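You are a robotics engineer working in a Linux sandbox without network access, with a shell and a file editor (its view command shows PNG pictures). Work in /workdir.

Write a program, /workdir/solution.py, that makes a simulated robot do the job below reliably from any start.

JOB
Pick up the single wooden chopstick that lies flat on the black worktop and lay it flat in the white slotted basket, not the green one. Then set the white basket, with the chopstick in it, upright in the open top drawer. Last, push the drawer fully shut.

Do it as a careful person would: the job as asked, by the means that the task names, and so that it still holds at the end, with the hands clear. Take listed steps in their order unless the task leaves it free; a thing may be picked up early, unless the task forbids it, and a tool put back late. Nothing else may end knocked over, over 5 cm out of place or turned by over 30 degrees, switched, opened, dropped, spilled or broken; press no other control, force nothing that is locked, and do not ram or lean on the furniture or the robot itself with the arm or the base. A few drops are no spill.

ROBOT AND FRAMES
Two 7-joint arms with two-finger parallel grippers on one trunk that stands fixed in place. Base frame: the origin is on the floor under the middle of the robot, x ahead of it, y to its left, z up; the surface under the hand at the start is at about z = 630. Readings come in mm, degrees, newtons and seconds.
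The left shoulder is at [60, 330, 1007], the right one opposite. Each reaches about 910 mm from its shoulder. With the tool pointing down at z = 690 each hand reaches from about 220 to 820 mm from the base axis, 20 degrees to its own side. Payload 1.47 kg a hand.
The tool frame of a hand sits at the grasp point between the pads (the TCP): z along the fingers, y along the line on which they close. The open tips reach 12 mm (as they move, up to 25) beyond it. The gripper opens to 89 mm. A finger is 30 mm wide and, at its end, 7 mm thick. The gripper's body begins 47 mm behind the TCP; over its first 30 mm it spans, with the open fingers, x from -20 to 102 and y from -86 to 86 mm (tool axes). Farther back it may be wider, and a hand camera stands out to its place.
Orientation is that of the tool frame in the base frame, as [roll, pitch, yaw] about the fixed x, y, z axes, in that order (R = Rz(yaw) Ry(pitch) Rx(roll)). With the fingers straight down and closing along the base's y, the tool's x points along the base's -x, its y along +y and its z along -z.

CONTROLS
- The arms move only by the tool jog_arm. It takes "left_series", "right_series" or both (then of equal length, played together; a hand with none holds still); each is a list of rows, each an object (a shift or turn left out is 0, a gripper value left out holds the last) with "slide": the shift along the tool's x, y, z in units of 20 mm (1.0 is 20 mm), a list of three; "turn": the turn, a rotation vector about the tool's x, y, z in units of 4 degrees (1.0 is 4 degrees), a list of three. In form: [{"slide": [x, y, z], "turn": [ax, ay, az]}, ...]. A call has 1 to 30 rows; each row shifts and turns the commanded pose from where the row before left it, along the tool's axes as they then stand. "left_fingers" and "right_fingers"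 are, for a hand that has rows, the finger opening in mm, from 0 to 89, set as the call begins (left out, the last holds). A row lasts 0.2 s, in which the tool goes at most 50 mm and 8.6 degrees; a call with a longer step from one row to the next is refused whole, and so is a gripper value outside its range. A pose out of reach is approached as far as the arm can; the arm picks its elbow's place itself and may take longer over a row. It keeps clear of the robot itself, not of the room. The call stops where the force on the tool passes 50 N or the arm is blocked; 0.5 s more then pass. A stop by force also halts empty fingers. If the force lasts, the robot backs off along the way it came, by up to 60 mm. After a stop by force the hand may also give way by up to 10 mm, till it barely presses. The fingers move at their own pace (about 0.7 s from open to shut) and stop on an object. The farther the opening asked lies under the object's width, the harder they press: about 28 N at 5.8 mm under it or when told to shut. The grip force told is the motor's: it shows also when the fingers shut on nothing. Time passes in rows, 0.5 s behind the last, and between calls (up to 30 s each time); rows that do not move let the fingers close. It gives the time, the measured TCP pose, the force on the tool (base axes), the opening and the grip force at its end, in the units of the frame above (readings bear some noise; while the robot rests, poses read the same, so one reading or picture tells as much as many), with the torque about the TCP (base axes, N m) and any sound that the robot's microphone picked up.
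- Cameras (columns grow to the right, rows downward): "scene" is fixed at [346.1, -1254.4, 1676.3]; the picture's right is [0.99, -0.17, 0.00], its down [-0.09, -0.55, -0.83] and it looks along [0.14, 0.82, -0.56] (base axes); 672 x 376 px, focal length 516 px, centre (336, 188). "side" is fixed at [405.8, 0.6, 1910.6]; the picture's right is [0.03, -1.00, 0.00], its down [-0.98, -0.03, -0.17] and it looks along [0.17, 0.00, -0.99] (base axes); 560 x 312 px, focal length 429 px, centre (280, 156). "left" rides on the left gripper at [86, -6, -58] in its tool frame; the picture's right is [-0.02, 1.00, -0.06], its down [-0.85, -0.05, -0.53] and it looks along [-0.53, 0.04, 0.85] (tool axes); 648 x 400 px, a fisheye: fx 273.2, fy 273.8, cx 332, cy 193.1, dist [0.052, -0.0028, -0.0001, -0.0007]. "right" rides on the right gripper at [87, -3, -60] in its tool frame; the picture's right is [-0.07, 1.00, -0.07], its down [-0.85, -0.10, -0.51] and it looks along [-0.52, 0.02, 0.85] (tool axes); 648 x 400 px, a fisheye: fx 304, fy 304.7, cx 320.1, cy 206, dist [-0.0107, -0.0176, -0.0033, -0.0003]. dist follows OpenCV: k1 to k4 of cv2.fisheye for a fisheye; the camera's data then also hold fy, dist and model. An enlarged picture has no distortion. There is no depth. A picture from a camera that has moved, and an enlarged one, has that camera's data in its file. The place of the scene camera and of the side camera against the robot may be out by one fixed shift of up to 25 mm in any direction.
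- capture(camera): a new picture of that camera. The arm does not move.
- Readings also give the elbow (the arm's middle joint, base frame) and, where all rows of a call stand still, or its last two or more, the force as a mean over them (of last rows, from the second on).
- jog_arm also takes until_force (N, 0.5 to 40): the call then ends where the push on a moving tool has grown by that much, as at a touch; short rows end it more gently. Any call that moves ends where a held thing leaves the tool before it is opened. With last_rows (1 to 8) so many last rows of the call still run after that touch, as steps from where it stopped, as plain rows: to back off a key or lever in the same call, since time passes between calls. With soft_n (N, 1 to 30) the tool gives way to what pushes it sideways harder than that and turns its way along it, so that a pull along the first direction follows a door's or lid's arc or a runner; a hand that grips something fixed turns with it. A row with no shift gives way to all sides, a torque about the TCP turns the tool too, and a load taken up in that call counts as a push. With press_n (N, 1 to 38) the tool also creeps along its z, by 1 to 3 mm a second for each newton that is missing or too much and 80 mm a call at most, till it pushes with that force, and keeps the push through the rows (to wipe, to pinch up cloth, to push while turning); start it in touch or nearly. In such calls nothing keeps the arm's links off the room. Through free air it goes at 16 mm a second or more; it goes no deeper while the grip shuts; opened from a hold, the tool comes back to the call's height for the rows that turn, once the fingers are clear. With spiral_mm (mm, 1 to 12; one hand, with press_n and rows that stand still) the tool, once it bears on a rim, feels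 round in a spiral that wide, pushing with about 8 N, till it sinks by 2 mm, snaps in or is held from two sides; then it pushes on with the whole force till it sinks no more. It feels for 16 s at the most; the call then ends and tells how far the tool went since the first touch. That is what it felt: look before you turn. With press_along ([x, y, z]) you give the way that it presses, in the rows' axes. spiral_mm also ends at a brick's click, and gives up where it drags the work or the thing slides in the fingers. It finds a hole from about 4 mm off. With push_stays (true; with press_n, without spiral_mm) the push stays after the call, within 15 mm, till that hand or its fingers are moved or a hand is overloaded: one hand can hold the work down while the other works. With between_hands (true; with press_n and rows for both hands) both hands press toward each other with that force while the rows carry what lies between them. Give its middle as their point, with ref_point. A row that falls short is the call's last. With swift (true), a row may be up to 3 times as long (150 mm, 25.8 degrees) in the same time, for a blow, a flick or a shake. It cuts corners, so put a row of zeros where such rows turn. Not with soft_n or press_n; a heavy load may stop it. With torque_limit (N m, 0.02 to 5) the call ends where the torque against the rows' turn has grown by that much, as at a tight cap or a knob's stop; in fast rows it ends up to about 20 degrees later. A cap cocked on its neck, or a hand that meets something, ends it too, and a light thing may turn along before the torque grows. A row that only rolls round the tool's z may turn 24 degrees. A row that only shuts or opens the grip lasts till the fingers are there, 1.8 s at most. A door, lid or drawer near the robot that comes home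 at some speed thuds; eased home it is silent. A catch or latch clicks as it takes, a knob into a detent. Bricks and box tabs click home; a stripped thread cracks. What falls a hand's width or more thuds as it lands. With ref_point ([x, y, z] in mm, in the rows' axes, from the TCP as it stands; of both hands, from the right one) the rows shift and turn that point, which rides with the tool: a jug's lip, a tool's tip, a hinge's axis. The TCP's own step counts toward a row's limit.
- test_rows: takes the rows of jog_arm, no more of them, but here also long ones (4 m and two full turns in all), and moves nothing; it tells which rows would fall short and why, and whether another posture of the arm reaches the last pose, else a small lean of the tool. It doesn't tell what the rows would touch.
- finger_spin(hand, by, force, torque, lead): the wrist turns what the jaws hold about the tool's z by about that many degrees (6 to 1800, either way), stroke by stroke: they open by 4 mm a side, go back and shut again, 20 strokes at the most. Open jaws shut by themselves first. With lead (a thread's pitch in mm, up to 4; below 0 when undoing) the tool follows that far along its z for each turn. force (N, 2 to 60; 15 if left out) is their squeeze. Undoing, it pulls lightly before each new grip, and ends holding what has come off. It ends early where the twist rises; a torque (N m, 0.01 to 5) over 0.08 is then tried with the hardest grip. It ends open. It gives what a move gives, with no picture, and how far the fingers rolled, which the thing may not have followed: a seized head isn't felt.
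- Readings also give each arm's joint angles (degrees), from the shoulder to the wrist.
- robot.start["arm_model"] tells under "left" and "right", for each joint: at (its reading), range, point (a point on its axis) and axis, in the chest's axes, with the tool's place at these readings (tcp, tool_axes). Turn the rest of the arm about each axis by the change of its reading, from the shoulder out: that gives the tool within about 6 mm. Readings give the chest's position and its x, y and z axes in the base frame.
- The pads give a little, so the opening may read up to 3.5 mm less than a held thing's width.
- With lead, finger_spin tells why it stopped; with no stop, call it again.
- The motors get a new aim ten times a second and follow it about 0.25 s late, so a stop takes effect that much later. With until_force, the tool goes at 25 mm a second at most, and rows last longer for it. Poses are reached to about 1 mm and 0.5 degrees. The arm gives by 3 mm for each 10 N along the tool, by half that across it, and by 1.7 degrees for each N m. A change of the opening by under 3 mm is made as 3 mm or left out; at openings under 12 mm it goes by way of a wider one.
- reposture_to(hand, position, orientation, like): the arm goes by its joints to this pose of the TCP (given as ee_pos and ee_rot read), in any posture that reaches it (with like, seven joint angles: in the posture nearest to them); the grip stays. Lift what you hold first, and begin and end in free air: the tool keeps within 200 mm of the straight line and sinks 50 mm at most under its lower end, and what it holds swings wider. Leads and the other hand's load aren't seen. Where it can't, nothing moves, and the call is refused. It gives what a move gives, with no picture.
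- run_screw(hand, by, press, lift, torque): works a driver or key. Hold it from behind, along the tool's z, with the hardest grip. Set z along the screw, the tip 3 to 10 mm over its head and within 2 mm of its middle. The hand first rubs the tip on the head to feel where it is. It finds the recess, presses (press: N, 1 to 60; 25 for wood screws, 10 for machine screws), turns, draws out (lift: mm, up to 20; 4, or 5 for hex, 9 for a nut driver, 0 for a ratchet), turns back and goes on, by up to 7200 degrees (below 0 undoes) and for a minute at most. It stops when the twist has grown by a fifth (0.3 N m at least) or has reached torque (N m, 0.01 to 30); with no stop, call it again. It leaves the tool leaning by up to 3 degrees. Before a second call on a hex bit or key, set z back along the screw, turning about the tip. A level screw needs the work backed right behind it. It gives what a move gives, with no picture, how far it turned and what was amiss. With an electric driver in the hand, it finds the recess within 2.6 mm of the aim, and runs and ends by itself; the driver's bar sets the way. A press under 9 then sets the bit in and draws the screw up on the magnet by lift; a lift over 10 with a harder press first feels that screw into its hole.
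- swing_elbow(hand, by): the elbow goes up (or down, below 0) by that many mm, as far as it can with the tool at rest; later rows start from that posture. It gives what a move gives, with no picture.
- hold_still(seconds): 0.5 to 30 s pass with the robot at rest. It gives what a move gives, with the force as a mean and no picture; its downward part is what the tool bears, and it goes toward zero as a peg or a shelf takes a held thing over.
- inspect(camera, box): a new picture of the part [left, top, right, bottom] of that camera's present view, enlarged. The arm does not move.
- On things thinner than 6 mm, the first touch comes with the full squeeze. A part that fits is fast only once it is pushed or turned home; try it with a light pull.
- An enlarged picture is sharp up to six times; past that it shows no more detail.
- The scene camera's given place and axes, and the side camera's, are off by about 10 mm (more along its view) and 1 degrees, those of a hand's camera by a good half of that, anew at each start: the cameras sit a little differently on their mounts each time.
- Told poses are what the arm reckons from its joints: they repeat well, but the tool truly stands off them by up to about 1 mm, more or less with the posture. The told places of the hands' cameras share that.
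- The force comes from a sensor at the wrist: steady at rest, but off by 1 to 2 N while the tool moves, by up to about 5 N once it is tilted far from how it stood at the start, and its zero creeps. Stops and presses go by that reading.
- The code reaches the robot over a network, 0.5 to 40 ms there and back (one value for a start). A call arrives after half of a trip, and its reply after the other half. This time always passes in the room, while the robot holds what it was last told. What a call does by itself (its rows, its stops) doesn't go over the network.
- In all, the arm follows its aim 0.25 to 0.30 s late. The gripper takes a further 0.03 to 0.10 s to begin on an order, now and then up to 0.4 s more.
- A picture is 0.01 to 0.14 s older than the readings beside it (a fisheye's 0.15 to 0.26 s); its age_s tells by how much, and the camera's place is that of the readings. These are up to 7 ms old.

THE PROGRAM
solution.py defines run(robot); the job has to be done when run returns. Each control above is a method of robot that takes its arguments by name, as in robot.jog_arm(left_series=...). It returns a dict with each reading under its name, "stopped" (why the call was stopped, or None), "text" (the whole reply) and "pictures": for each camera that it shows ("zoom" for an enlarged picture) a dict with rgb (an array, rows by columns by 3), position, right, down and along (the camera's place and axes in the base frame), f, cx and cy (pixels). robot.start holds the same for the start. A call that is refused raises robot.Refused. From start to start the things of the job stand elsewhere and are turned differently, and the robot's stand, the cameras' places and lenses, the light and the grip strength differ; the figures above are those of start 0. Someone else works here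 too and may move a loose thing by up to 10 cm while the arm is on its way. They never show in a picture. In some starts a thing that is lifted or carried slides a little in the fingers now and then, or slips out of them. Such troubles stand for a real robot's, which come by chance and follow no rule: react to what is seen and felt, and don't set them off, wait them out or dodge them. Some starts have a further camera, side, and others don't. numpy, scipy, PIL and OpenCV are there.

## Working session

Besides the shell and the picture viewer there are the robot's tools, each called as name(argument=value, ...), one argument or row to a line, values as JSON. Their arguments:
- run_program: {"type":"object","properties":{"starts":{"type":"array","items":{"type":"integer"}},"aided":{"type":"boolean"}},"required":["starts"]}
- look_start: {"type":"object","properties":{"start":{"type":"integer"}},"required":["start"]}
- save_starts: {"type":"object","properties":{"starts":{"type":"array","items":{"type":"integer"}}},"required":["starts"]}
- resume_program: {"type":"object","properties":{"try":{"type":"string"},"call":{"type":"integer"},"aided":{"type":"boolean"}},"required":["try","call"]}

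Start 0 reads:
time: 0.0
left_ee_pos: [317.5, 43.8, 1152.8]
left_ee_rot: [180.0, 0.0, 180.0]
left_force: [0.0, 0.0, 0.0]
left_moment: [0.0, 0.0, 0.0]
left_opening: 88.9
left_finger_force: 0.0
left_joint angles: [35.0, -16.0, 10.5, 102.5, 2.9, 93.2, -134.8]
left_elbow: [28.9, 339.9, 1302.9]
right_ee_pos: [408.2, -289.3, 1105.5]
right_ee_rot: [180.0, 0.1, 179.9]
right_force: [0.0, 0.0, 0.0]
right_moment: [0.0, 0.0, 0.0]
right_opening: 88.9
right_finger_force: 0.0
right_joint angles: [84.3, -47.7, -47.3, 115.1, -33.6, 99.7, -138.1]
right_elbow: [79.1, -526.0, 1230.1]
chest position: [-0.1, 0.1, 1007.1]
chest axes: [[1.0, -0.0001, 0.0], [0.0001, 1.0, 0.0], [0.0, 0.0, 1.0]]
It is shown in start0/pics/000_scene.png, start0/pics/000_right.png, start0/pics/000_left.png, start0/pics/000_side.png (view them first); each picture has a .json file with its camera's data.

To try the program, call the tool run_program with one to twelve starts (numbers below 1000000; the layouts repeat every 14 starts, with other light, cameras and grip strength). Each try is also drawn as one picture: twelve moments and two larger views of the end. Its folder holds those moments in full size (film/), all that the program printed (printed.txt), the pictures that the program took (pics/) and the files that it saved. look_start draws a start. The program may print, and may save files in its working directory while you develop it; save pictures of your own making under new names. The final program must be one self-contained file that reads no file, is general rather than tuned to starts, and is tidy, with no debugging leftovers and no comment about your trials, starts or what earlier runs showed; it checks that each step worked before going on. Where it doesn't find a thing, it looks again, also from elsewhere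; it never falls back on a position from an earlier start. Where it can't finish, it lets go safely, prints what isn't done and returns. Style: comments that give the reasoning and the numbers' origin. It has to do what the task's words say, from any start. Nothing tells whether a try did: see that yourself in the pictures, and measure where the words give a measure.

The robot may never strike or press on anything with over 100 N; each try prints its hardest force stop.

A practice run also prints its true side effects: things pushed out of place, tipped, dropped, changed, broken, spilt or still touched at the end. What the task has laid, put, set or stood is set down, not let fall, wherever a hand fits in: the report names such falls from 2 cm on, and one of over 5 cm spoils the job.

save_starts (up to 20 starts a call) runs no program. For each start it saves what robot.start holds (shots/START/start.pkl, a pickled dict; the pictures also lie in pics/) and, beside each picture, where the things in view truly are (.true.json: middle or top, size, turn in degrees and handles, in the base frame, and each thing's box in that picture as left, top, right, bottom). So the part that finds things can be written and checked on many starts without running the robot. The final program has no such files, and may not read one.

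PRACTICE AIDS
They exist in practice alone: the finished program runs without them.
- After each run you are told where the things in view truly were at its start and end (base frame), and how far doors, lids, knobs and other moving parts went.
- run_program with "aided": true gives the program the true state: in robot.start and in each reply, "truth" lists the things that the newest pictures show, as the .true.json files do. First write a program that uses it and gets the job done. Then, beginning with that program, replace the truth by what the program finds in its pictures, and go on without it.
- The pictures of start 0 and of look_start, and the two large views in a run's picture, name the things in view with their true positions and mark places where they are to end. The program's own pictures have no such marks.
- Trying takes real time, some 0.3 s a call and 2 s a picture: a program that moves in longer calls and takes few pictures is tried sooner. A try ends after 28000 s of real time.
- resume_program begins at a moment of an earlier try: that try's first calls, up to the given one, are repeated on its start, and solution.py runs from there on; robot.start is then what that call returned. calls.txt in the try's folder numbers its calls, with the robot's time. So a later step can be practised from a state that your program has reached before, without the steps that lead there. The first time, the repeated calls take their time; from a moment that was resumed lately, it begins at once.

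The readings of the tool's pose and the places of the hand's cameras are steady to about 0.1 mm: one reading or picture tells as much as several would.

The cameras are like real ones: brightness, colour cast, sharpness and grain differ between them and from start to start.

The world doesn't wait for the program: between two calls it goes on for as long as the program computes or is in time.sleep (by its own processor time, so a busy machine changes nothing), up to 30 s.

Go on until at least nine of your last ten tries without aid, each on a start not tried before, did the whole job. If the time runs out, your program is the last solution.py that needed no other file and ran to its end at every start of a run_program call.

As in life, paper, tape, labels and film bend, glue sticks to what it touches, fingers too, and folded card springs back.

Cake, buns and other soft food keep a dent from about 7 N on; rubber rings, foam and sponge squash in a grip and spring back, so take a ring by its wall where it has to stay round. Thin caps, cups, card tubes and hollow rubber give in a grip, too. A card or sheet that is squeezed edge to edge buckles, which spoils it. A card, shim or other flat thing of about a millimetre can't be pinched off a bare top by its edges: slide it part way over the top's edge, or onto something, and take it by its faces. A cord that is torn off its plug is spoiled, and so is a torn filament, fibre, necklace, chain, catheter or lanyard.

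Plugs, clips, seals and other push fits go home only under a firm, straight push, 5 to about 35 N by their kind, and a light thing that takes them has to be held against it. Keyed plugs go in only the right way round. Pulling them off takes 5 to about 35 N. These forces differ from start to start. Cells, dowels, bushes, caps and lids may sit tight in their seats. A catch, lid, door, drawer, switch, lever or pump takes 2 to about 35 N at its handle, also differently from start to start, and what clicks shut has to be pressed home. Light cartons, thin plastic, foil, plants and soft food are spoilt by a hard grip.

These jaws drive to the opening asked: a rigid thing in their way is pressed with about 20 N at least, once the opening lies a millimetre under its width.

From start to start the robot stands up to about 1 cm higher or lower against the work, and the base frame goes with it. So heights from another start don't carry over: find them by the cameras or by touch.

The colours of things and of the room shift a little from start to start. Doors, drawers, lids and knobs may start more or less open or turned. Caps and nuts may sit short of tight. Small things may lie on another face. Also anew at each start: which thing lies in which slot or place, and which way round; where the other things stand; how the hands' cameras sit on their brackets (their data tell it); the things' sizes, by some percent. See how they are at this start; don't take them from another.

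```bash
cd /workdir; ls -laR . | head -50; cat start0/pics/*.json; nproc; free -g; python3 -c "import cv2, numpy, scipy; print(cv2.__version__, numpy.__version__, scipy.__version__)"; pip list 2>/dev/null
```

```text
.:
total 16
drwxr-xr-x  4 agent agent 4096 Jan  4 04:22 .
drwxr-xr-x 22 root  root  4096 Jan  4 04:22 ..
drwxr-xr-x  2 agent agent 4096 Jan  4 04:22 pics
drwxr-xr-x  3 agent agent 4096 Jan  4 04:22 start0

./pics:
total 8
drwxr-xr-x 2 agent agent 4096 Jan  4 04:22 .
drwxr-xr-x 4 agent agent 4096 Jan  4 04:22 ..

./start0:
total 12
drwxr-xr-x 3 agent agent 4096 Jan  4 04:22 .
drwxr-xr-x 4 agent agent 4096 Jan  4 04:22 ..
drwxr-xr-x 2 agent agent 4096 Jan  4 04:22 pics

./start0/pics:
total 1224
drwxr-xr-x 2 agent agent   4096 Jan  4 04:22 .
drwxr-xr-x 3 agent agent   4096 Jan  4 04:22 ..
-rw-r--r-- 1 agent agent    270 Jan  1  1970 000_left.json
-rw-r--r-- 1 agent agent 281475 Jan  1  1970 000_left.png
-rw-r--r-- 1 agent agent    274 Jan  1  1970 000_right.json
-rw-r--r-- 1 agent agent 360128 Jan  1  1970 000_right.png
-rw-r--r-- 1 agent agent    198 Jan  1  1970 000_scene.json
-rw-r--r-- 1 agent agent 347526 Jan  1  1970 000_scene.png
-rw-r--r-- 1 agent agent    194 Jan  1  1970 000_side.json
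-rw-r--r-- 1 agent agent 236135 Jan  1  1970 000_side.png
{"position": [230.1, 38.5, 1210.4], "right": [0.0186, 0.998, 0.059], "down": [0.8499, -0.0468, 0.5248], "along": [0.5265, 0.0405, -0.8492], "f": 273.2, "cx": 332.0, "cy": 193.1, "fy": 273.8, "dist": [0.052, -0.0028, -0.0001, -0.0007], "model": "fisheye", "age_s": 0.224}{"position": [320.4, -291.5, 1165.5], "right": [0.0714, 0.9949, 0.07], "down": [0.8514, -0.0973, 0.5155], "along": [0.5197, 0.0229, -0.8541], "f": 304.0, "cx": 320.1, "cy": 206.0, "fy": 304.7, "dist": [-0.0107, -0.0176, -0.0033, -0.0003], "model": "fisheye", "age_s": 0.181}{"position": [346.1, -1254.4, 1676.3], "right": [0.9857, -0.1685, 0.0], "down": [-0.0941, -0.5503, -0.8296], "along": [0.1398, 0.8178, -0.5583], "f": 516.5, "cx": 336.0, "cy": 188.0, "age_s": 0.088}{"position": [405.8, 0.6, 1910.6], "right": [0.0257, -0.9997, 0.0], "down": [-0.9847, -0.0253, -0.1722], "along": [0.1722, 0.0044, -0.9851], "f": 428.6, "cx": 280.0, "cy": 156.0, "age_s": 0.091}2
               total        used        free      shared  buff/cache   available
Mem:               3           0           3           0           0           3
Swap:              0           0           0
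4.12.0 2.3.5 1.16.1
```

View /workdir/start0/pics/000_scene.png

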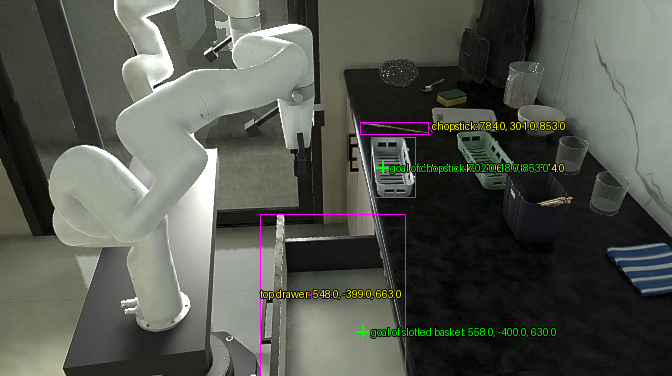

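View /workdir/start0/pics/000_right.png

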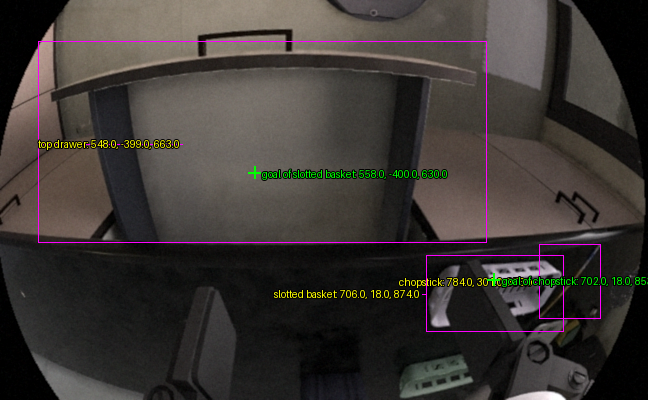

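View /workdir/start0/pics/000_left.png

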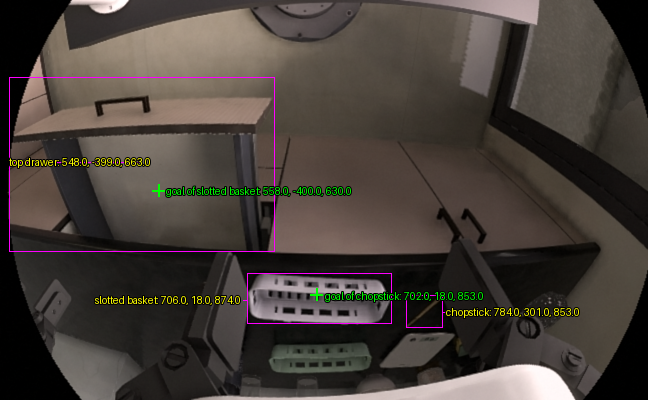

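View /workdir/start0/pics/000_side.png

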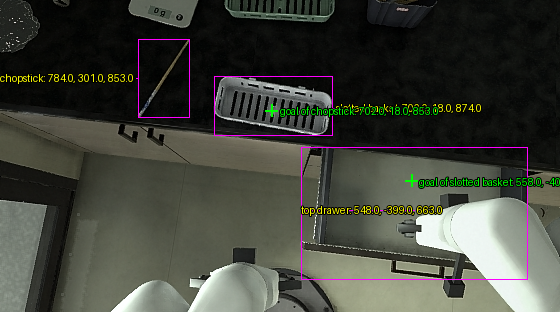

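save_starts(
  starts=[0,1,2,3,4,5,6,7,8,9,10,11,12,13,14,15,16,17,18,19],
)

```text
shots/0: start.pkl, pics/000_scene.true.json, pics/000_right.true.json, pics/000_left.true.json, pics/000_side.true.json
shots/1: start.pkl, pics/000_scene.true.json, pics/000_right.true.json, pics/000_left.true.json, pics/000_side.true.json
shots/2: start.pkl, pics/000_scene.true.json, pics/000_right.true.json, pics/000_left.true.json, pics/000_side.true.json
shots/3: start.pkl, pics/000_scene.true.json, pics/000_right.true.json, pics/000_left.true.json, pics/000_side.true.json
shots/4: start.pkl, pics/000_scene.true.json, pics/000_right.true.json, pics/000_left.true.json, pics/000_side.true.json
shots/5: start.pkl, pics/000_scene.true.json, pics/000_right.true.json, pics/000_left.true.json, pics/000_side.true.json
shots/6: start.pkl, pics/000_scene.true.json, pics/000_right.true.json, pics/000_left.true.json, pics/000_side.true.json
shots/7: start.pkl, pics/000_scene.true.json, pics/000_right.true.json, pics/000_left.true.json, pics/000_side.true.json
shots/8: start.pkl, pics/000_scene.true.json, pics/000_right.true.json, pics/000_left.true.json, pics/000_side.true.json
shots/9: start.pkl, pics/000_scene.true.json, pics/000_right.true.json, pics/000_left.true.json, pics/000_side.true.json
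shots/10: start.pkl, pics/000_scene.true.json, pics/000_right.true.json, pics/000_left.true.json, pics/000_side.true.json
shots/11: start.pkl, pics/000_scene.true.json, pics/000_right.true.json, pics/000_left.true.json, pics/000_side.true.json
shots/12: start.pkl, pics/000_scene.true.json, pics/000_right.true.json, pics/000_left.true.json, pics/000_side.true.json
shots/13: start.pkl, pics/000_scene.true.json, pics/000_right.true.json, pics/000_left.true.json, pics/000_side.true.json
shots/14: start.pkl, pics/000_scene.true.json, pics/000_right.true.json, pics/000_left.true.json, pics/000_side.true.json
shots/15: start.pkl, pics/000_scene.true.json, pics/000_right.true.json, pics/000_left.true.json, pics/000_side.true.json
shots/16: start.pkl, pics/000_scene.true.json, pics/000_right.true.json, pics/000_left.true.json, pics/000_side.true.json
shots/17: start.pkl, pics/000_scene.true.json, pics/000_right.true.json, pics/000_left.true.json, pics/000_side.true.json
shots/18: start.pkl, pics/000_scene.true.json, pics/000_right.true.json, pics/000_left.true.json, pics/000_side.true.json
shots/19: start.pkl, pics/000_scene.true.json, pics/000_right.true.json, pics/000_left.true.json, pics/000_side.true.json
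```

```bash
cd /workdir; ls -R shots/0; for f in shots/0/pics/*.true.json; do echo $f; cat $f; echo; done; python3 -c "
import pickle
s=pickle.load(open('shots/0/start.pkl','rb'))
for k,v in s.items():
    if k=='pictures':
        for c,p in v.items(): print(c,{kk:(vv if kk!='rgb' else vv.shape) for kk,vv in p.items()})
    else: print(k,repr(v))
"
```

```text
shots/0:
pics
start.pkl

shots/0/pics:
000_left.json
000_left.png
000_left.true.json
000_right.json
000_right.png
000_right.true.json
000_scene.json
000_scene.png
000_scene.true.json
000_side.json
000_side.png
000_side.true.json
shots/0/pics/000_left.true.json
{"time_s": 0.0, "things": [{"name": "chopstick", "centre": [784.0, 301.0, 853.0], "size": [240.0, 7.0, 7.0], "yaw": -28.0, "tilt": 6, "foot_top_z": [848.0, 858.0], "box": [406, 295, 442, 327]}, {"name": "white basket", "top": [702.0, 18.0, 853.0], "size": [254.0, 82.0], "yaw": -99.0}, {"name": "slotted basket", "centre": [706.0, 18.0, 874.0], "size": [277.0, 111.0, 48.0], "yaw": -99.0, "tilt": 0, "foot_top_z": [850.0, 898.0], "box": [247, 273, 391, 323]}, {"name": "top drawer inside", "top": [558.0, -400.0, 630.0], "size": [490.0, 380.0], "yaw": -96.0}, {"name": "top drawer", "centre": [548.0, -399.0, 663.0], "handles": [[295.0, -375.0, 717.0]], "moves": "slides", "axis": [-1.0, 0.1, 0.0], "now": 280.0, "shut_open": [0.0, 420.0], "box": [9, 77, 274, 251]}]}
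shots/0/pics/000_right.true.json
{"time_s": 0.0, "things": [{"name": "chopstick", "centre": [784.0, 301.0, 853.0], "size": [240.0, 7.0, 7.0], "yaw": -28.0, "tilt": 6, "foot_top_z": [848.0, 858.0], "box": [539, 244, 600, 318]}, {"name": "white basket", "top": [702.0, 18.0, 853.0], "size": [254.0, 82.0], "yaw": -99.0}, {"name": "slotted basket", "centre": [706.0, 18.0, 874.0], "size": [277.0, 111.0, 48.0], "yaw": -99.0, "tilt": 0, "foot_top_z": [850.0, 898.0], "box": [426, 255, 563, 331]}, {"name": "top drawer inside", "top": [558.0, -400.0, 630.0], "size": [490.0, 380.0], "yaw": -96.0}, {"name": "top drawer", "centre": [548.0, -399.0, 663.0], "handles": [[295.0, -375.0, 717.0]], "moves": "slides", "axis": [-1.0, 0.1, 0.0], "now": 280.0, "shut_open": [0.0, 420.0], "box": [38, 41, 486, 242]}]}
shots/0/pics/000_scene.true.json
{"time_s": 0.0, "things": [{"name": "chopstick", "centre": [784.0, 301.0, 853.0], "size": [240.0, 7.0, 7.0], "yaw": -28.0, "tilt": 6, "foot_top_z": [848.0, 858.0], "box": [360, 122, 428, 134]}, {"name": "white basket", "top": [702.0, 18.0, 853.0], "size": [254.0, 82.0], "yaw": -99.0}, {"name": "slotted basket", "centre": [706.0, 18.0, 874.0], "size": [277.0, 111.0, 48.0], "yaw": -99.0, "tilt": 0, "foot_top_z": [850.0, 898.0], "box": [371, 137, 415, 197]}, {"name": "top drawer inside", "top": [558.0, -400.0, 630.0], "size": [490.0, 380.0], "yaw": -96.0}, {"name": "top drawer", "centre": [548.0, -399.0, 663.0], "handles": [[295.0, -375.0, 717.0]], "moves": "slides", "axis": [-1.0, 0.1, 0.0], "now": 280.0, "shut_open": [0.0, 420.0], "box": [260, 214, 405, 376]}]}
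shots/0/pics/000_side.true.json
{"time_s": 0.0, "things": [{"name": "chopstick", "centre": [784.0, 301.0, 853.0], "size": [240.0, 7.0, 7.0], "yaw": -28.0, "tilt": 6, "foot_top_z": [848.0, 858.0], "box": [138, 39, 189, 117]}, {"name": "white basket", "top": [702.0, 18.0, 853.0], "size": [254.0, 82.0], "yaw": -99.0}, {"name": "slotted basket", "centre": [706.0, 18.0, 874.0], "size": [277.0, 111.0, 48.0], "yaw": -99.0, "tilt": 0, "foot_top_z": [850.0, 898.0], "box": [214, 76, 332, 135]}, {"name": "top drawer inside", "top": [558.0, -400.0, 630.0], "size": [490.0, 380.0], "yaw": -96.0}, {"name": "top drawer", "centre": [548.0, -399.0, 663.0], "handles": [[295.0, -375.0, 717.0]], "moves": "slides", "axis": [-1.0, 0.1, 0.0], "now": 280.0, "shut_open": [0.0, 420.0], "box": [301, 147, 527, 279]}]}
stopped None
text 'time: 0.0\nleft_ee_pos: [317.5, 43.8, 1152.8]\nleft_ee_rot: [180.0, 0.0, 180.0]\nleft_force: [0.0, 0.0, 0.0]\nleft_moment: [0.0, 0.0, 0.0]\nleft_opening: 88.9\nleft_finger_force: 0.0\nleft_joint angles: [35.0, -16.0, 10.5, 102.5, 2.9, 93.2, -134.8]\nleft_elbow: [28.9, 339.9, 1302.9]\nright_ee_pos: [408.2, -289.3, 1105.5]\nright_ee_rot: [180.0, 0.1, 179.9]\nright_force: [0.0, 0.0, 0.0]\nright_moment: [0.0, 0.0, 0.0]\nright_opening: 88.9\nright_finger_force: 0.0\nright_joint angles: [84.3, -47.7, -47.3, 115.1, -33.6, 99.7, -138.1]\nright_elbow: [79.1, -526.0, 1230.1]\nchest position: [-0.1, 0.1, 1007.1]\nchest axes: [[1.0, -0.0001, 0.0], [0.0001, 1.0, 0.0], [0.0, 0.0, 1.0]]'
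time 0.0
left_ee_pos [317.5, 43.8, 1152.8]
left_ee_rot [180.0, 0.0, 180.0]
left_force [0.0, 0.0, 0.0]
left_moment [0.0, 0.0, 0.0]
left_opening 88.9
left_finger_force 0.0
left_joint angles [35.0, -16.0, 10.5, 102.5, 2.9, 93.2, -134.8]
left_elbow [28.9, 339.9, 1302.9]
right_ee_pos [408.2, -289.3, 1105.5]
right_ee_rot [180.0, 0.1, 179.9]
right_force [0.0, 0.0, 0.0]
right_moment [0.0, 0.0, 0.0]
right_opening 88.9
right_finger_force 0.0
right_joint angles [84.3, -47.7, -47.3, 115.1, -33.6, 99.7, -138.1]
right_elbow [79.1, -526.0, 1230.1]
chest position [-0.1, 0.1, 1007.1]
chest axes [[1.0, -0.0001, 0.0], [0.0001, 1.0, 0.0], [0.0, 0.0, 1.0]]
scene {'position': array([  346.1, -1254.4,  1676.3]), 'right': array([ 0.9857, -0.1685,  0.    ]), 'down': array([-0.0941, -0.5503, -0.8296]), 'along': array([ 0.1398,  0.8178, -0.5583]), 'f': 516.5, 'cx': 336.0, 'cy': 188.0, 'age_s': 0.088, 'rgb': (376, 672, 3)}
right {'position': array([ 320.4, -291.5, 1165.5]), 'right': array([0.0714, 0.9949, 0.07  ]), 'down': array([ 0.8514, -0.0973,  0.5155]), 'along': array([ 0.5197,  0.0229, -0.8541]), 'f': 304.0, 'cx': 320.1, 'cy': 206.0, 'fy': 304.7, 'dist': array([-0.0107, -0.0176, -0.0033, -0.0003]), 'model': 'fisheye', 'age_s': 0.181, 'rgb': (400, 648, 3)}
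left {'position': array([ 230.1,   38.5, 1210.4]), 'right': array([0.0186, 0.998 , 0.059 ]), 'down': array([ 0.8499, -0.0468,  0.5248]), 'along': array([ 0.5265,  0.0405, -0.8492]), 'f': 273.2, 'cx': 332.0, 'cy': 193.1, 'fy': 273.8, 'dist': array([ 0.052 , -0.0028, -0.0001, -0.0007]), 'model': 'fisheye', 'age_s': 0.224, 'rgb': (400, 648, 3)}
side {'position': array([4.0580e+02, 6.0000e-01, 1.9106e+03]), 'right': array([ 0.0257, -0.9997,  0.    ]), 'down': array([-0.9847, -0.0253, -0.1722]), 'along': array([ 0.1722,  0.0044, -0.9851]), 'f': 428.6, 'cx': 280.0, 'cy': 156.0, 'age_s': 0.091, 'rgb': (312, 560, 3)}
arm_model {'left': {'at': [34.99, -16.01, 10.49, 102.5, 2.85, 93.24, -134.77], 'range': [[-175.0, 175.0], [-116.0, 118.0], [-175.0, 175.0], [-3.0, 181.0], [-175.0, 175.0], [-95.0, 178.0], [-175.0, 175.0]], 'point': [[60.0, 330.0, 0.0], [60.0, 330.0, 0.0], [-6.2, 376.3, 281.6], [29.0, 340.1, 295.9], [263.8, 97.6, 392.6], [263.8, 97.6, 392.6], [317.4, 43.7, 295.6]], 'axis': [[0.0, 0.0, -1.0], [0.5734, 0.8193, 0.0], [0.226, -0.1582, -0.9612], [0.7072, 0.7052, 0.0502], [-0.7029, 0.709, -0.0568], [0.7101, 0.7041, 0.0005], [-0.0005, -0.0002, 1.0]], 'slides': [False, False, False, False, False, False, False], 'tcp': [317.5, 43.7, 145.8], 'tool_axes': [[-1.0, 0.0002, -0.0005], [0.0002, 1.0, 0.0002], [0.0005, 0.0002, -1.0]]}, 'right': {'at': [84.31, -47.75, -47.29, 115.06, -33.56, 99.7, -138.11], 'range': [[-175.0, 175.0], [-116.0, 118.0], [-175.0, 175.0], [-3.0, 181.0], [-175.0, 175.0], [-95.0, 178.0], [-175.0, 175.0]], 'point': [[60.0, -330.0, 0.0], [60.0, -330.0, 0.0], [38.5, -545.8, 197.0], [79.3, -525.8, 223.4], [351.1, -339.9, 345.3], [351.1, -339.9, 345.3], [407.9, -289.2, 248.4]], 'axis': [[0.0, 0.0, 1.0], [-0.9951, 0.0991, 0.0], [-0.0734, -0.7365, 0.6724], [-0.626,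 0.5589, 0.5439], [0.7344, 0.6571, 0.17], [-0.6667, 0.7453, -0.001], [0.0018, 0.0002, -1.0]], 'slides': [False, False, False, False, False, False, False], 'tcp': [408.2, -289.2, 98.6], 'tool_axes': [[-1.0, 0.0013, -0.0018], [0.0013, 1.0, 0.0002], [0.0018, 0.0002, -1.0]]}}
```

```bash
cd /workdir; cat > summ.py <<'E'
import json,glob,pickle,sys
for s in map(int,sys.argv[1:]):
    st=pickle.load(open(f'shots/{s}/start.pkl','rb'))
    th={}
    for f in glob.glob(f'shots/{s}/pics/*.true.json'):
        for t in json.load(open(f))['things']: th[t['name']]=t
    print('==',s,list(st['pictures']),'L',st['left_ee_pos'],st['left_ee_rot'],'R',st['right_ee_pos'],st['right_ee_rot'], st['chest position'])
    for n,t in th.items():
        print('   ',{k:v for k,v in t.items() if k!='box'})
E
python3 summ.py $(seq 0 19)
```

```text
== 0 ['scene', 'right', 'left', 'side'] L [317.5, 43.8, 1152.8] [180.0, 0.0, 180.0] R [408.2, -289.3, 1105.5] [180.0, 0.1, 179.9] [-0.1, 0.1, 1007.1]
    {'name': 'chopstick', 'centre': [784.0, 301.0, 853.0], 'size': [240.0, 7.0, 7.0], 'yaw': -28.0, 'tilt': 6, 'foot_top_z': [848.0, 858.0]}
    {'name': 'white basket', 'top': [702.0, 18.0, 853.0], 'size': [254.0, 82.0], 'yaw': -99.0}
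    {'name': 'slotted basket', 'centre': [706.0, 18.0, 874.0], 'size': [277.0, 111.0, 48.0], 'yaw': -99.0, 'tilt': 0, 'foot_top_z': [850.0, 898.0]}
    {'name': 'top drawer inside', 'top': [558.0, -400.0, 630.0], 'size': [490.0, 380.0], 'yaw': -96.0}
    {'name': 'top drawer', 'centre': [548.0, -399.0, 663.0], 'handles': [[295.0, -375.0, 717.0]], 'moves': 'slides', 'axis': [-1.0, 0.1, 0.0], 'now': 280.0, 'shut_open': [0.0, 420.0]}
== 1 ['scene', 'right', 'left', 'side'] L [385.4, 72.0, 1080.3] [179.8, 0.0, -179.9] R [350.6, -173.6, 1172.6] [179.8, 0.0, 180.0] [0.0, 0.0, 1007.0]
    {'name': 'chopstick', 'centre': [803.0, 350.0, 845.0], 'size': [240.0, 7.0, 7.0], 'yaw': 89.0, 'tilt': 6, 'foot_top_z': [840.0, 849.0]}
    {'name': 'white basket', 'top': [731.0, 93.0, 845.0], 'size': [254.0, 82.0], 'yaw': -171.0}
    {'name': 'slotted basket', 'centre': [732.0, 89.0, 865.0], 'size': [277.0, 111.0, 48.0], 'yaw': -171.0, 'tilt': 0, 'foot_top_z': [841.0, 889.0]}
    {'name': 'top drawer inside', 'top': [586.0, -288.0, 621.0], 'size': [490.0, 380.0], 'yaw': -92.0}
    {'name': 'top drawer', 'centre': [575.0, -288.0, 655.0], 'handles': [[321.0, -279.0, 709.0]], 'moves': 'slides', 'axis': [-1.0, 0.03, 0.0], 'now': 280.0, 'shut_open': [0.0, 420.0]}
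== 2 ['scene', 'right', 'left', 'side'] L [67.5, 730.3, 1064.9] [-180.0, 0.0, -179.9] R [462.8, 2.9, 1100.2] [180.0, 0.0, 180.0] [0.1, -0.1, 1007.2]
    {'name': 'chopstick', 'centre': [170.0, 944.0, 844.0], 'size': [240.0, 7.0, 7.0], 'yaw': -67.0, 'tilt': 6, 'foot_top_z': [839.0, 849.0]}
    {'name': 'white basket', 'top': [379.0, 684.0, 845.0], 'size': [254.0, 82.0], 'yaw': 108.0}
    {'name': 'slotted basket', 'centre': [376.0, 683.0, 865.0], 'size': [277.0, 111.0, 48.0], 'yaw': 108.0, 'tilt': 0, 'foot_top_z': [841.0, 889.0]}
    {'name': 'top drawer inside', 'top': [657.0, 256.0, 621.0], 'size': [490.0, 380.0], 'yaw': -40.0}
    {'name': 'top drawer', 'centre': [650.0, 248.0, 655.0], 'handles': [[486.0, 54.0, 708.0]], 'moves': 'slides', 'axis': [-0.64, -0.76, 0.0], 'now': 280.0, 'shut_open': [0.0, 420.0]}
    {'name': 'kitchen scale tare button', 'centre': [228.0, 966.0, 860.0], 'handles': [[228.0, 966.0, 861.0]], 'moves': 'slides', 'axis': [0.0, 0.0, -1.0], 'now': -0.0, 'shut_open': [0.0, 2.0]}
    {'name': 'kitchen scale', 'centre': [306.0, 1032.0, 850.0], 'size': [170.0, 220.0, 18.0], 'yaw': -82.0, 'tilt': 0, 'foot_top_z': [841.0, 859.0]}
== 3 ['scene', 'right', 'left', 'side'] L [388.6, 558.8, 1128.9] [-180.0, 0.0, -180.0] R [386.5, -254.6, 1100.1] [180.0, 0.0, -180.0] [0.0, -0.2, 1006.9]
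    {'name': 'chopstick', 'centre': [773.0, 308.0, 848.0], 'size': [240.0, 7.0, 7.0], 'yaw': 27.0, 'tilt': 6, 'foot_top_z': [843.0, 853.0]}
    {'name': 'white basket', 'top': [711.0, -12.0, 849.0], 'size': [254.0, 82.0], 'yaw': 65.0}
    {'name': 'slotted basket', 'centre': [708.0, -10.0, 869.0], 'size': [277.0, 111.0, 48.0], 'yaw': 65.0, 'tilt': 0, 'foot_top_z': [845.0, 893.0]}
    {'name': 'top drawer inside', 'top': [518.0, -257.0, 625.0], 'size': [490.0, 380.0], 'yaw': -93.0}
    {'name': 'top drawer', 'centre': [507.0, -256.0, 659.0], 'handles': [[254.0, -245.0, 712.0]], 'moves': 'slides', 'axis': [-1.0, 0.05, 0.0], 'now': 307.2, 'shut_open': [0.0, 420.0]}
== 4 ['scene', 'right', 'left', 'side'] L [191.1, 708.1, 1086.7] [180.0, -0.1, 179.9] R [317.6, 42.7, 1174.2] [-180.0, 0.0, -180.0] [-0.0, -0.2, 1006.9]
    {'name': 'chopstick', 'centre': [417.0, 789.0, 843.0], 'size': [240.0, 7.0, 7.0], 'yaw': -82.0, 'tilt': 6, 'foot_top_z': [839.0, 848.0]}
    {'name': 'white basket', 'top': [678.0, 387.0, 844.0], 'size': [254.0, 82.0], 'yaw': -74.0}
    {'name': 'slotted basket', 'centre': [681.0, 388.0, 864.0], 'size': [277.0, 111.0, 48.0], 'yaw': -74.0, 'tilt': 0, 'foot_top_z': [840.0, 888.0]}
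    {'name': 'top drawer inside', 'top': [695.0, 145.0, 620.0], 'size': [490.0, 380.0], 'yaw': -51.0}
    {'name': 'top drawer', 'centre': [687.0, 138.0, 654.0], 'handles': [[490.0, -23.0, 708.0]], 'moves': 'slides', 'axis': [-0.77, -0.63, 0.0], 'now': 294.7, 'shut_open': [0.0, 420.0]}
== 5 ['scene', 'right', 'left', 'side'] L [348.4, 468.6, 1105.8] [-180.0, 0.0, -180.0] R [389.3, 38.8, 1123.6] [180.0, 0.0, -179.8] [0.1, 0.0, 1006.8]
    {'name': 'chopstick', 'centre': [547.0, 713.0, 849.0], 'size': [240.0, 7.0, 7.0], 'yaw': -27.0, 'tilt': 0, 'foot_top_z': [844.0, 853.0]}
    {'name': 'white basket', 'top': [518.0, 544.0, 849.0], 'size': [254.0, 82.0], 'yaw': -64.0}
    {'name': 'slotted basket', 'centre': [521.0, 545.0, 869.0], 'size': [277.0, 111.0, 48.0], 'yaw': -64.0, 'tilt': 0, 'foot_top_z': [845.0, 893.0]}
    {'name': 'top drawer inside', 'top': [625.0, 219.0, 625.0], 'size': [490.0, 380.0], 'yaw': -45.0}
    {'name': 'top drawer', 'centre': [618.0, 211.0, 659.0], 'handles': [[438.0, 32.0, 713.0]], 'moves': 'slides', 'axis': [-0.71, -0.71, 0.0], 'now': 304.4, 'shut_open': [0.0, 420.0]}
== 6 ['scene', 'right', 'left', 'side'] L [454.9, 662.5, 1051.6] [-180.0, 0.1, 179.9] R [335.8, -201.4, 1146.0] [-180.0, 0.0, 180.0] [-0.1, 0.0, 1006.9]
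    {'name': 'chopstick', 'centre': [754.0, 427.0, 851.0], 'size': [240.0, 7.0, 7.0], 'yaw': -82.0, 'tilt': 6, 'foot_top_z': [846.0, 855.0]}
    {'name': 'white basket', 'top': [792.0, 22.0, 851.0], 'size': [254.0, 82.0], 'yaw': 176.0}
    {'name': 'slotted basket', 'centre': [791.0, 19.0, 871.0], 'size': [277.0, 111.0, 48.0], 'yaw': 176.0, 'tilt': 0, 'foot_top_z': [847.0, 895.0]}
    {'name': 'top drawer inside', 'top': [646.0, -249.0, 627.0], 'size': [490.0, 380.0], 'yaw': -88.0}
    {'name': 'top drawer', 'centre': [635.0, -249.0, 661.0], 'handles': [[382.0, -259.0, 715.0]], 'moves': 'slides', 'axis': [-1.0, -0.04, 0.0], 'now': 280.0, 'shut_open': [0.0, 420.0]}
== 7 ['scene', 'right', 'left', 'side'] L [344.5, 186.3, 1103.5] [-180.0, 0.0, 180.0] R [366.1, -140.2, 1156.3] [-180.0, 0.0, 180.0] [0.1, 0.0, 1007.0]
    {'name': 'chopstick', 'centre': [749.0, 530.0, 860.0], 'size': [240.0, 7.0, 7.0], 'yaw': 157.0, 'tilt': 0, 'foot_top_z': [855.0, 864.0]}
    {'name': 'white basket', 'top': [791.0, 227.0, 860.0], 'size': [254.0, 82.0], 'yaw': -157.0}
    {'name': 'slotted basket', 'centre': [793.0, 224.0, 881.0], 'size': [277.0, 111.0, 48.0], 'yaw': -157.0, 'tilt': 0, 'foot_top_z': [857.0, 905.0]}
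    {'name': 'top drawer inside', 'top': [660.0, -271.0, 637.0], 'size': [490.0, 380.0], 'yaw': -91.0}
    {'name': 'top drawer', 'centre': [650.0, -271.0, 670.0], 'handles': [[396.0, -268.0, 724.0]], 'moves': 'slides', 'axis': [-1.0, 0.01, 0.0], 'now': 254.6, 'shut_open': [0.0, 420.0]}
== 8 ['scene', 'right', 'left', 'side'] L [406.0, 530.3, 1138.3] [179.9, -0.2, -179.9] R [332.4, -207.3, 1132.4] [180.0, -0.1, -180.0] [0.1, -0.0, 1007.0]
    {'name': 'chopstick', 'centre': [708.0, 196.0, 851.0], 'size': [240.0, 7.0, 7.0], 'yaw': 164.0, 'tilt': 0, 'foot_top_z': [847.0, 856.0]}
    {'name': 'white basket', 'top': [652.0, -79.0, 852.0], 'size': [254.0, 82.0], 'yaw': -85.0}
    {'name': 'slotted basket', 'centre': [656.0, -78.0, 872.0], 'size': [277.0, 111.0, 48.0], 'yaw': -85.0, 'tilt': 0, 'foot_top_z': [848.0, 896.0]}
    {'name': 'top drawer inside', 'top': [535.0, -276.0, 628.0], 'size': [490.0, 380.0], 'yaw': -95.0}
    {'name': 'top drawer', 'centre': [525.0, -275.0, 662.0], 'handles': [[271.0, -255.0, 715.0]], 'moves': 'slides', 'axis': [-1.0, 0.08, 0.0], 'now': 280.0, 'shut_open': [0.0, 420.0]}
== 9 ['scene', 'right', 'left', 'side'] L [68.3, 730.5, 1159.3] [180.0, 0.0, 180.0] R [319.7, 20.3, 1166.0] [-180.0, 0.0, -180.0] [-0.0, -0.1, 1007.1]
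    {'name': 'chopstick', 'centre': [360.0, 797.0, 846.0], 'size': [240.0, 7.0, 7.0], 'yaw': -121.0, 'tilt': 6, 'foot_top_z': [841.0, 851.0]}
    {'name': 'white basket', 'top': [531.0, 570.0, 847.0], 'size': [254.0, 82.0], 'yaw': -25.0}
    {'name': 'slotted basket', 'centre': [532.0, 573.0, 867.0], 'size': [277.0, 111.0, 48.0], 'yaw': -25.0, 'tilt': 0, 'foot_top_z': [843.0, 891.0]}
    {'name': 'top drawer inside', 'top': [653.0, 147.0, 623.0], 'size': [490.0, 380.0], 'yaw': -52.0}
    {'name': 'top drawer', 'centre': [644.0, 140.0, 657.0], 'handles': [[444.0, -16.0, 710.0]], 'moves': 'slides', 'axis': [-0.79, -0.62, 0.0], 'now': 304.0, 'shut_open': [0.0, 420.0]}
== 10 ['scene', 'right', 'left', 'side'] L [386.0, 66.4, 1168.3] [-180.0, 0.0, 180.0] R [341.5, -191.3, 1141.2] [180.0, 0.0, -180.0] [-0.1, -0.1, 1007.1]
    {'name': 'chopstick', 'centre': [857.0, 317.0, 850.0], 'size': [240.0, 7.0, 7.0], 'yaw': 178.0, 'tilt': 6, 'foot_top_z': [845.0, 855.0]}
    {'name': 'white basket', 'top': [757.0, -104.0, 851.0], 'size': [254.0, 82.0], 'yaw': -32.0}
    {'name': 'slotted basket', 'centre': [759.0, -101.0, 871.0], 'size': [277.0, 111.0, 48.0], 'yaw': -32.0, 'tilt': 0, 'foot_top_z': [847.0, 895.0]}
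    {'name': 'top drawer inside', 'top': [612.0, -300.0, 627.0], 'size': [490.0, 380.0], 'yaw': -89.0}
    {'name': 'top drawer', 'centre': [601.0, -300.0, 661.0], 'handles': [[347.0, -304.0, 714.0]], 'moves': 'slides', 'axis': [-1.0, -0.02, 0.0], 'now': 269.3, 'shut_open': [0.0, 420.0]}
== 11 ['scene', 'right', 'left', 'side'] L [373.2, 117.4, 1116.1] [-179.9, 0.1, 179.9] R [369.8, -278.1, 1139.3] [-180.0, -0.1, 180.0] [-0.0, -0.1, 1007.1]
    {'name': 'chopstick', 'centre': [763.0, 504.0, 845.0], 'size': [240.0, 7.0, 7.0], 'yaw': -16.0, 'tilt': 6, 'foot_top_z': [840.0, 849.0]}
    {'name': 'white basket', 'top': [749.0, -95.0, 845.0], 'size': [254.0, 82.0], 'yaw': -52.0}
    {'name': 'slotted basket', 'centre': [752.0, -92.0, 865.0], 'size': [277.0, 111.0, 48.0], 'yaw': -52.0, 'tilt': 0, 'foot_top_z': [841.0, 889.0]}
    {'name': 'top drawer inside', 'top': [594.0, -323.0, 621.0], 'size': [490.0, 380.0], 'yaw': -91.0}
    {'name': 'top drawer', 'centre': [583.0, -323.0, 655.0], 'handles': [[329.0, -318.0, 709.0]], 'moves': 'slides', 'axis': [-1.0, 0.02, 0.0], 'now': 280.0, 'shut_open': [0.0, 420.0]}
== 12 ['scene', 'right', 'left', 'side'] L [394.4, 550.3, 1102.4] [-180.0, 0.1, -180.0] R [308.8, -240.5, 1168.1] [-179.9, 0.0, -179.9] [0.1, 0.3, 1006.9]
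    {'name': 'chopstick', 'centre': [850.0, 308.0, 855.0], 'size': [240.0, 7.0, 7.0], 'yaw': 81.0, 'tilt': 6, 'foot_top_z': [850.0, 859.0]}
    {'name': 'white basket', 'top': [768.0, 29.0, 855.0], 'size': [254.0, 82.0], 'yaw': 66.0}
    {'name': 'slotted basket', 'centre': [765.0, 31.0, 875.0], 'size': [277.0, 111.0, 48.0], 'yaw': 66.0, 'tilt': 0, 'foot_top_z': [851.0, 899.0]}
    {'name': 'top drawer inside', 'top': [603.0, -305.0, 631.0], 'size': [490.0, 380.0], 'yaw': -90.0}
    {'name': 'top drawer', 'centre': [593.0, -305.0, 665.0], 'handles': [[339.0, -303.0, 719.0]], 'moves': 'slides', 'axis': [-1.0, 0.01, 0.0], 'now': 261.6, 'shut_open': [0.0, 420.0]}
== 13 ['scene', 'right', 'left', 'side'] L [365.5, 140.4, 1087.2] [-179.9, 0.0, 179.9] R [408.1, -218.0, 1098.1] [180.0, 0.0, 179.9] [-0.0, 0.1, 1007.0]
    {'name': 'chopstick', 'centre': [732.0, 389.0, 844.0], 'size': [240.0, 7.0, 7.0], 'yaw': -57.0, 'tilt': 6, 'foot_top_z': [840.0, 849.0]}
    {'name': 'white basket', 'top': [691.0, 204.0, 845.0], 'size': [254.0, 82.0], 'yaw': 171.0}
    {'name': 'slotted basket', 'centre': [690.0, 200.0, 865.0], 'size': [277.0, 111.0, 48.0], 'yaw': 171.0, 'tilt': 0, 'foot_top_z': [841.0, 889.0]}
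    {'name': 'top drawer inside', 'top': [549.0, -307.0, 621.0], 'size': [490.0, 380.0], 'yaw': -88.0}
    {'name': 'top drawer', 'centre': [539.0, -307.0, 655.0], 'handles': [[285.0, -315.0, 708.0]], 'moves': 'slides', 'axis': [-1.0, -0.03, 0.0], 'now': 297.9, 'shut_open': [0.0, 420.0]}
== 14 ['scene', 'right', 'left', 'side'] L [385.1, 70.9, 1095.1] [-180.0, 0.0, 180.0] R [320.0, -225.4, 1159.0] [-180.0, 0.0, 180.0] [0.1, -0.1, 1007.0]
    {'name': 'chopstick', 'centre': [784.0, 301.0, 853.0], 'size': [240.0, 7.0, 7.0], 'yaw': -28.0, 'tilt': 6, 'foot_top_z': [848.0, 858.0]}
    {'name': 'white basket', 'top': [702.0, 18.0, 853.0], 'size': [254.0, 82.0], 'yaw': -99.0}
    {'name': 'slotted basket', 'centre': [706.0, 18.0, 874.0], 'size': [277.0, 111.0, 48.0], 'yaw': -99.0, 'tilt': 0, 'foot_top_z': [850.0, 898.0]}
    {'name': 'top drawer inside', 'top': [558.0, -400.0, 630.0], 'size': [490.0, 380.0], 'yaw': -96.0}
    {'name': 'top drawer', 'centre': [548.0, -399.0, 663.0], 'handles': [[295.0, -375.0, 717.0]], 'moves': 'slides', 'axis': [-1.0, 0.1, 0.0], 'now': 280.0, 'shut_open': [0.0, 420.0]}
== 15 ['scene', 'right', 'left', 'side'] L [381.9, 85.5, 1162.1] [180.0, 0.0, -180.0] R [320.7, -224.8, 1164.0] [-179.8, -0.1, -180.0] [0.0, 0.1, 1007.1]
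    {'name': 'chopstick', 'centre': [803.0, 350.0, 845.0], 'size': [240.0, 7.0, 7.0], 'yaw': 89.0, 'tilt': 6, 'foot_top_z': [840.0, 849.0]}
    {'name': 'white basket', 'top': [731.0, 93.0, 845.0], 'size': [254.0, 82.0], 'yaw': -171.0}
    {'name': 'slotted basket', 'centre': [732.0, 89.0, 865.0], 'size': [277.0, 111.0, 48.0], 'yaw': -171.0, 'tilt': 0, 'foot_top_z': [841.0, 889.0]}
    {'name': 'top drawer inside', 'top': [586.0, -288.0, 621.0], 'size': [490.0, 380.0], 'yaw': -92.0}
    {'name': 'top drawer', 'centre': [575.0, -288.0, 655.0], 'handles': [[321.0, -279.0, 709.0]], 'moves': 'slides', 'axis': [-1.0, 0.03, 0.0], 'now': 280.0, 'shut_open': [0.0, 420.0]}
== 16 ['scene', 'right', 'left', 'side'] L [69.0, 730.2, 1084.2] [180.0, 0.0, 179.9] R [386.0, 65.2, 1123.9] [180.0, 0.0, -180.0] [0.1, 0.0, 1007.0]
    {'name': 'chopstick', 'centre': [170.0, 944.0, 844.0], 'size': [240.0, 7.0, 7.0], 'yaw': -67.0, 'tilt': 6, 'foot_top_z': [839.0, 849.0]}
    {'name': 'white basket', 'top': [379.0, 684.0, 845.0], 'size': [254.0, 82.0], 'yaw': 108.0}
    {'name': 'slotted basket', 'centre': [376.0, 683.0, 865.0], 'size': [277.0, 111.0, 48.0], 'yaw': 108.0, 'tilt': 0, 'foot_top_z': [841.0, 889.0]}
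    {'name': 'top drawer inside', 'top': [657.0, 256.0, 621.0], 'size': [490.0, 380.0], 'yaw': -40.0}
    {'name': 'top drawer', 'centre': [650.0, 248.0, 655.0], 'handles': [[486.0, 54.0, 708.0]], 'moves': 'slides', 'axis': [-0.64, -0.76, 0.0], 'now': 280.0, 'shut_open': [0.0, 420.0]}
    {'name': 'kitchen scale tare button', 'centre': [228.0, 966.0, 860.0], 'handles': [[228.0, 966.0, 861.0]], 'moves': 'slides', 'axis': [0.0, 0.0, -1.0], 'now': -0.0, 'shut_open': [0.0, 2.0]}
    {'name': 'kitchen scale', 'centre': [306.0, 1032.0, 850.0], 'size': [170.0, 220.0, 18.0], 'yaw': -82.0, 'tilt': 0, 'foot_top_z': [841.0, 859.0]}
== 17 ['scene', 'right', 'left', 'side'] L [388.9, 558.8, 1109.5] [180.0, 0.0, -179.9] R [346.5, -183.3, 1174.0] [-179.9, 0.0, -180.0] [-0.1, -0.1, 1007.0]
    {'name': 'chopstick', 'centre': [773.0, 308.0, 848.0], 'size': [240.0, 7.0, 7.0], 'yaw': 27.0, 'tilt': 6, 'foot_top_z': [843.0, 853.0]}
    {'name': 'white basket', 'top': [711.0, -12.0, 849.0], 'size': [254.0, 82.0], 'yaw': 65.0}
    {'name': 'slotted basket', 'centre': [708.0, -10.0, 869.0], 'size': [277.0, 111.0, 48.0], 'yaw': 65.0, 'tilt': 0, 'foot_top_z': [845.0, 893.0]}
    {'name': 'top drawer inside', 'top': [518.0, -257.0, 625.0], 'size': [490.0, 380.0], 'yaw': -93.0}
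    {'name': 'top drawer', 'centre': [507.0, -256.0, 659.0], 'handles': [[254.0, -245.0, 712.0]], 'moves': 'slides', 'axis': [-1.0, 0.05, 0.0], 'now': 307.2, 'shut_open': [0.0, 420.0]}
== 18 ['scene', 'right', 'left', 'side'] L [73.4, 730.1, 1092.5] [-179.9, 0.0, -180.0] R [386.3, 66.1, 1106.0] [180.0, 0.1, 179.9] [-0.1, 0.1, 1007.0]
    {'name': 'chopstick', 'centre': [417.0, 789.0, 843.0], 'size': [240.0, 7.0, 7.0], 'yaw': -82.0, 'tilt': 6, 'foot_top_z': [839.0, 848.0]}
    {'name': 'white basket', 'top': [678.0, 386.0, 844.0], 'size': [254.0, 82.0], 'yaw': -74.0}
    {'name': 'slotted basket', 'centre': [682.0, 387.0, 864.0], 'size': [277.0, 111.0, 48.0], 'yaw': -74.0, 'tilt': 0, 'foot_top_z': [840.0, 888.0]}
    {'name': 'top drawer inside', 'top': [695.0, 144.0, 620.0], 'size': [490.0, 380.0], 'yaw': -51.0}
    {'name': 'top drawer', 'centre': [687.0, 138.0, 654.0], 'handles': [[490.0, -23.0, 708.0]], 'moves': 'slides', 'axis': [-0.77, -0.63, 0.0], 'now': 294.7, 'shut_open': [0.0, 420.0]}
== 19 ['scene', 'right', 'left', 'side'] L [418.4, 469.3, 1082.5] [180.0, 0.0, 180.0] R [318.0, 43.3, 1160.9] [179.9, 0.0, -179.8] [-0.2, -0.2, 1007.1]
    {'name': 'chopstick', 'centre': [547.0, 713.0, 849.0], 'size': [240.0, 7.0, 7.0], 'yaw': -27.0, 'tilt': 0, 'foot_top_z': [844.0, 853.0]}
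    {'name': 'white basket', 'top': [518.0, 544.0, 849.0], 'size': [254.0, 82.0], 'yaw': -64.0}
    {'name': 'slotted basket', 'centre': [521.0, 545.0, 869.0], 'size': [277.0, 111.0, 48.0], 'yaw': -64.0, 'tilt': 0, 'foot_top_z': [845.0, 893.0]}
    {'name': 'top drawer inside', 'top': [625.0, 219.0, 625.0], 'size': [490.0, 380.0], 'yaw': -45.0}
    {'name': 'top drawer', 'centre': [618.0, 211.0, 659.0], 'handles': [[438.0, 32.0, 713.0]], 'moves': 'slides', 'axis': [-0.71, -0.71, 0.0], 'now': 304.4, 'shut_open': [0.0, 420.0]}
```

```bash
cd /workdir; mkdir -p viz; cat > mont.py <<'E'
import sys,pickle,numpy as np,cv2
cam=sys.argv[1]; out=sys.argv[2]
ims=[]
for s in map(int,sys.argv[3:]):
    st=pickle.load(open(f'shots/{s}/start.pkl','rb'))
    if cam in st['pictures']:
        im=st['pictures'][cam]['rgb'][:,:,::-1].copy()
        cv2.putText(im,str(s),(5,25),0,0.8,(0,255,255),2)
        ims.append(im)
h=max(i.shape[0] for i in ims); w=max(i.shape[1] for i in ims)
ims=[cv2.copyMakeBorder(i,0,h-i.shape[0],0,w-i.shape[1],0) for i in ims]
while len(ims)%3: ims.append(ims[0]*0)
cv2.imwrite(out,np.vstack([np.hstack(ims[i:i+3]) for i in range(0,len(ims),3)]))
E
python3 mont.py scene viz/scene_a.png $(seq 0 11); python3 mont.py side viz/side_a.png $(seq 0 11)
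```

```text
(no output)
```

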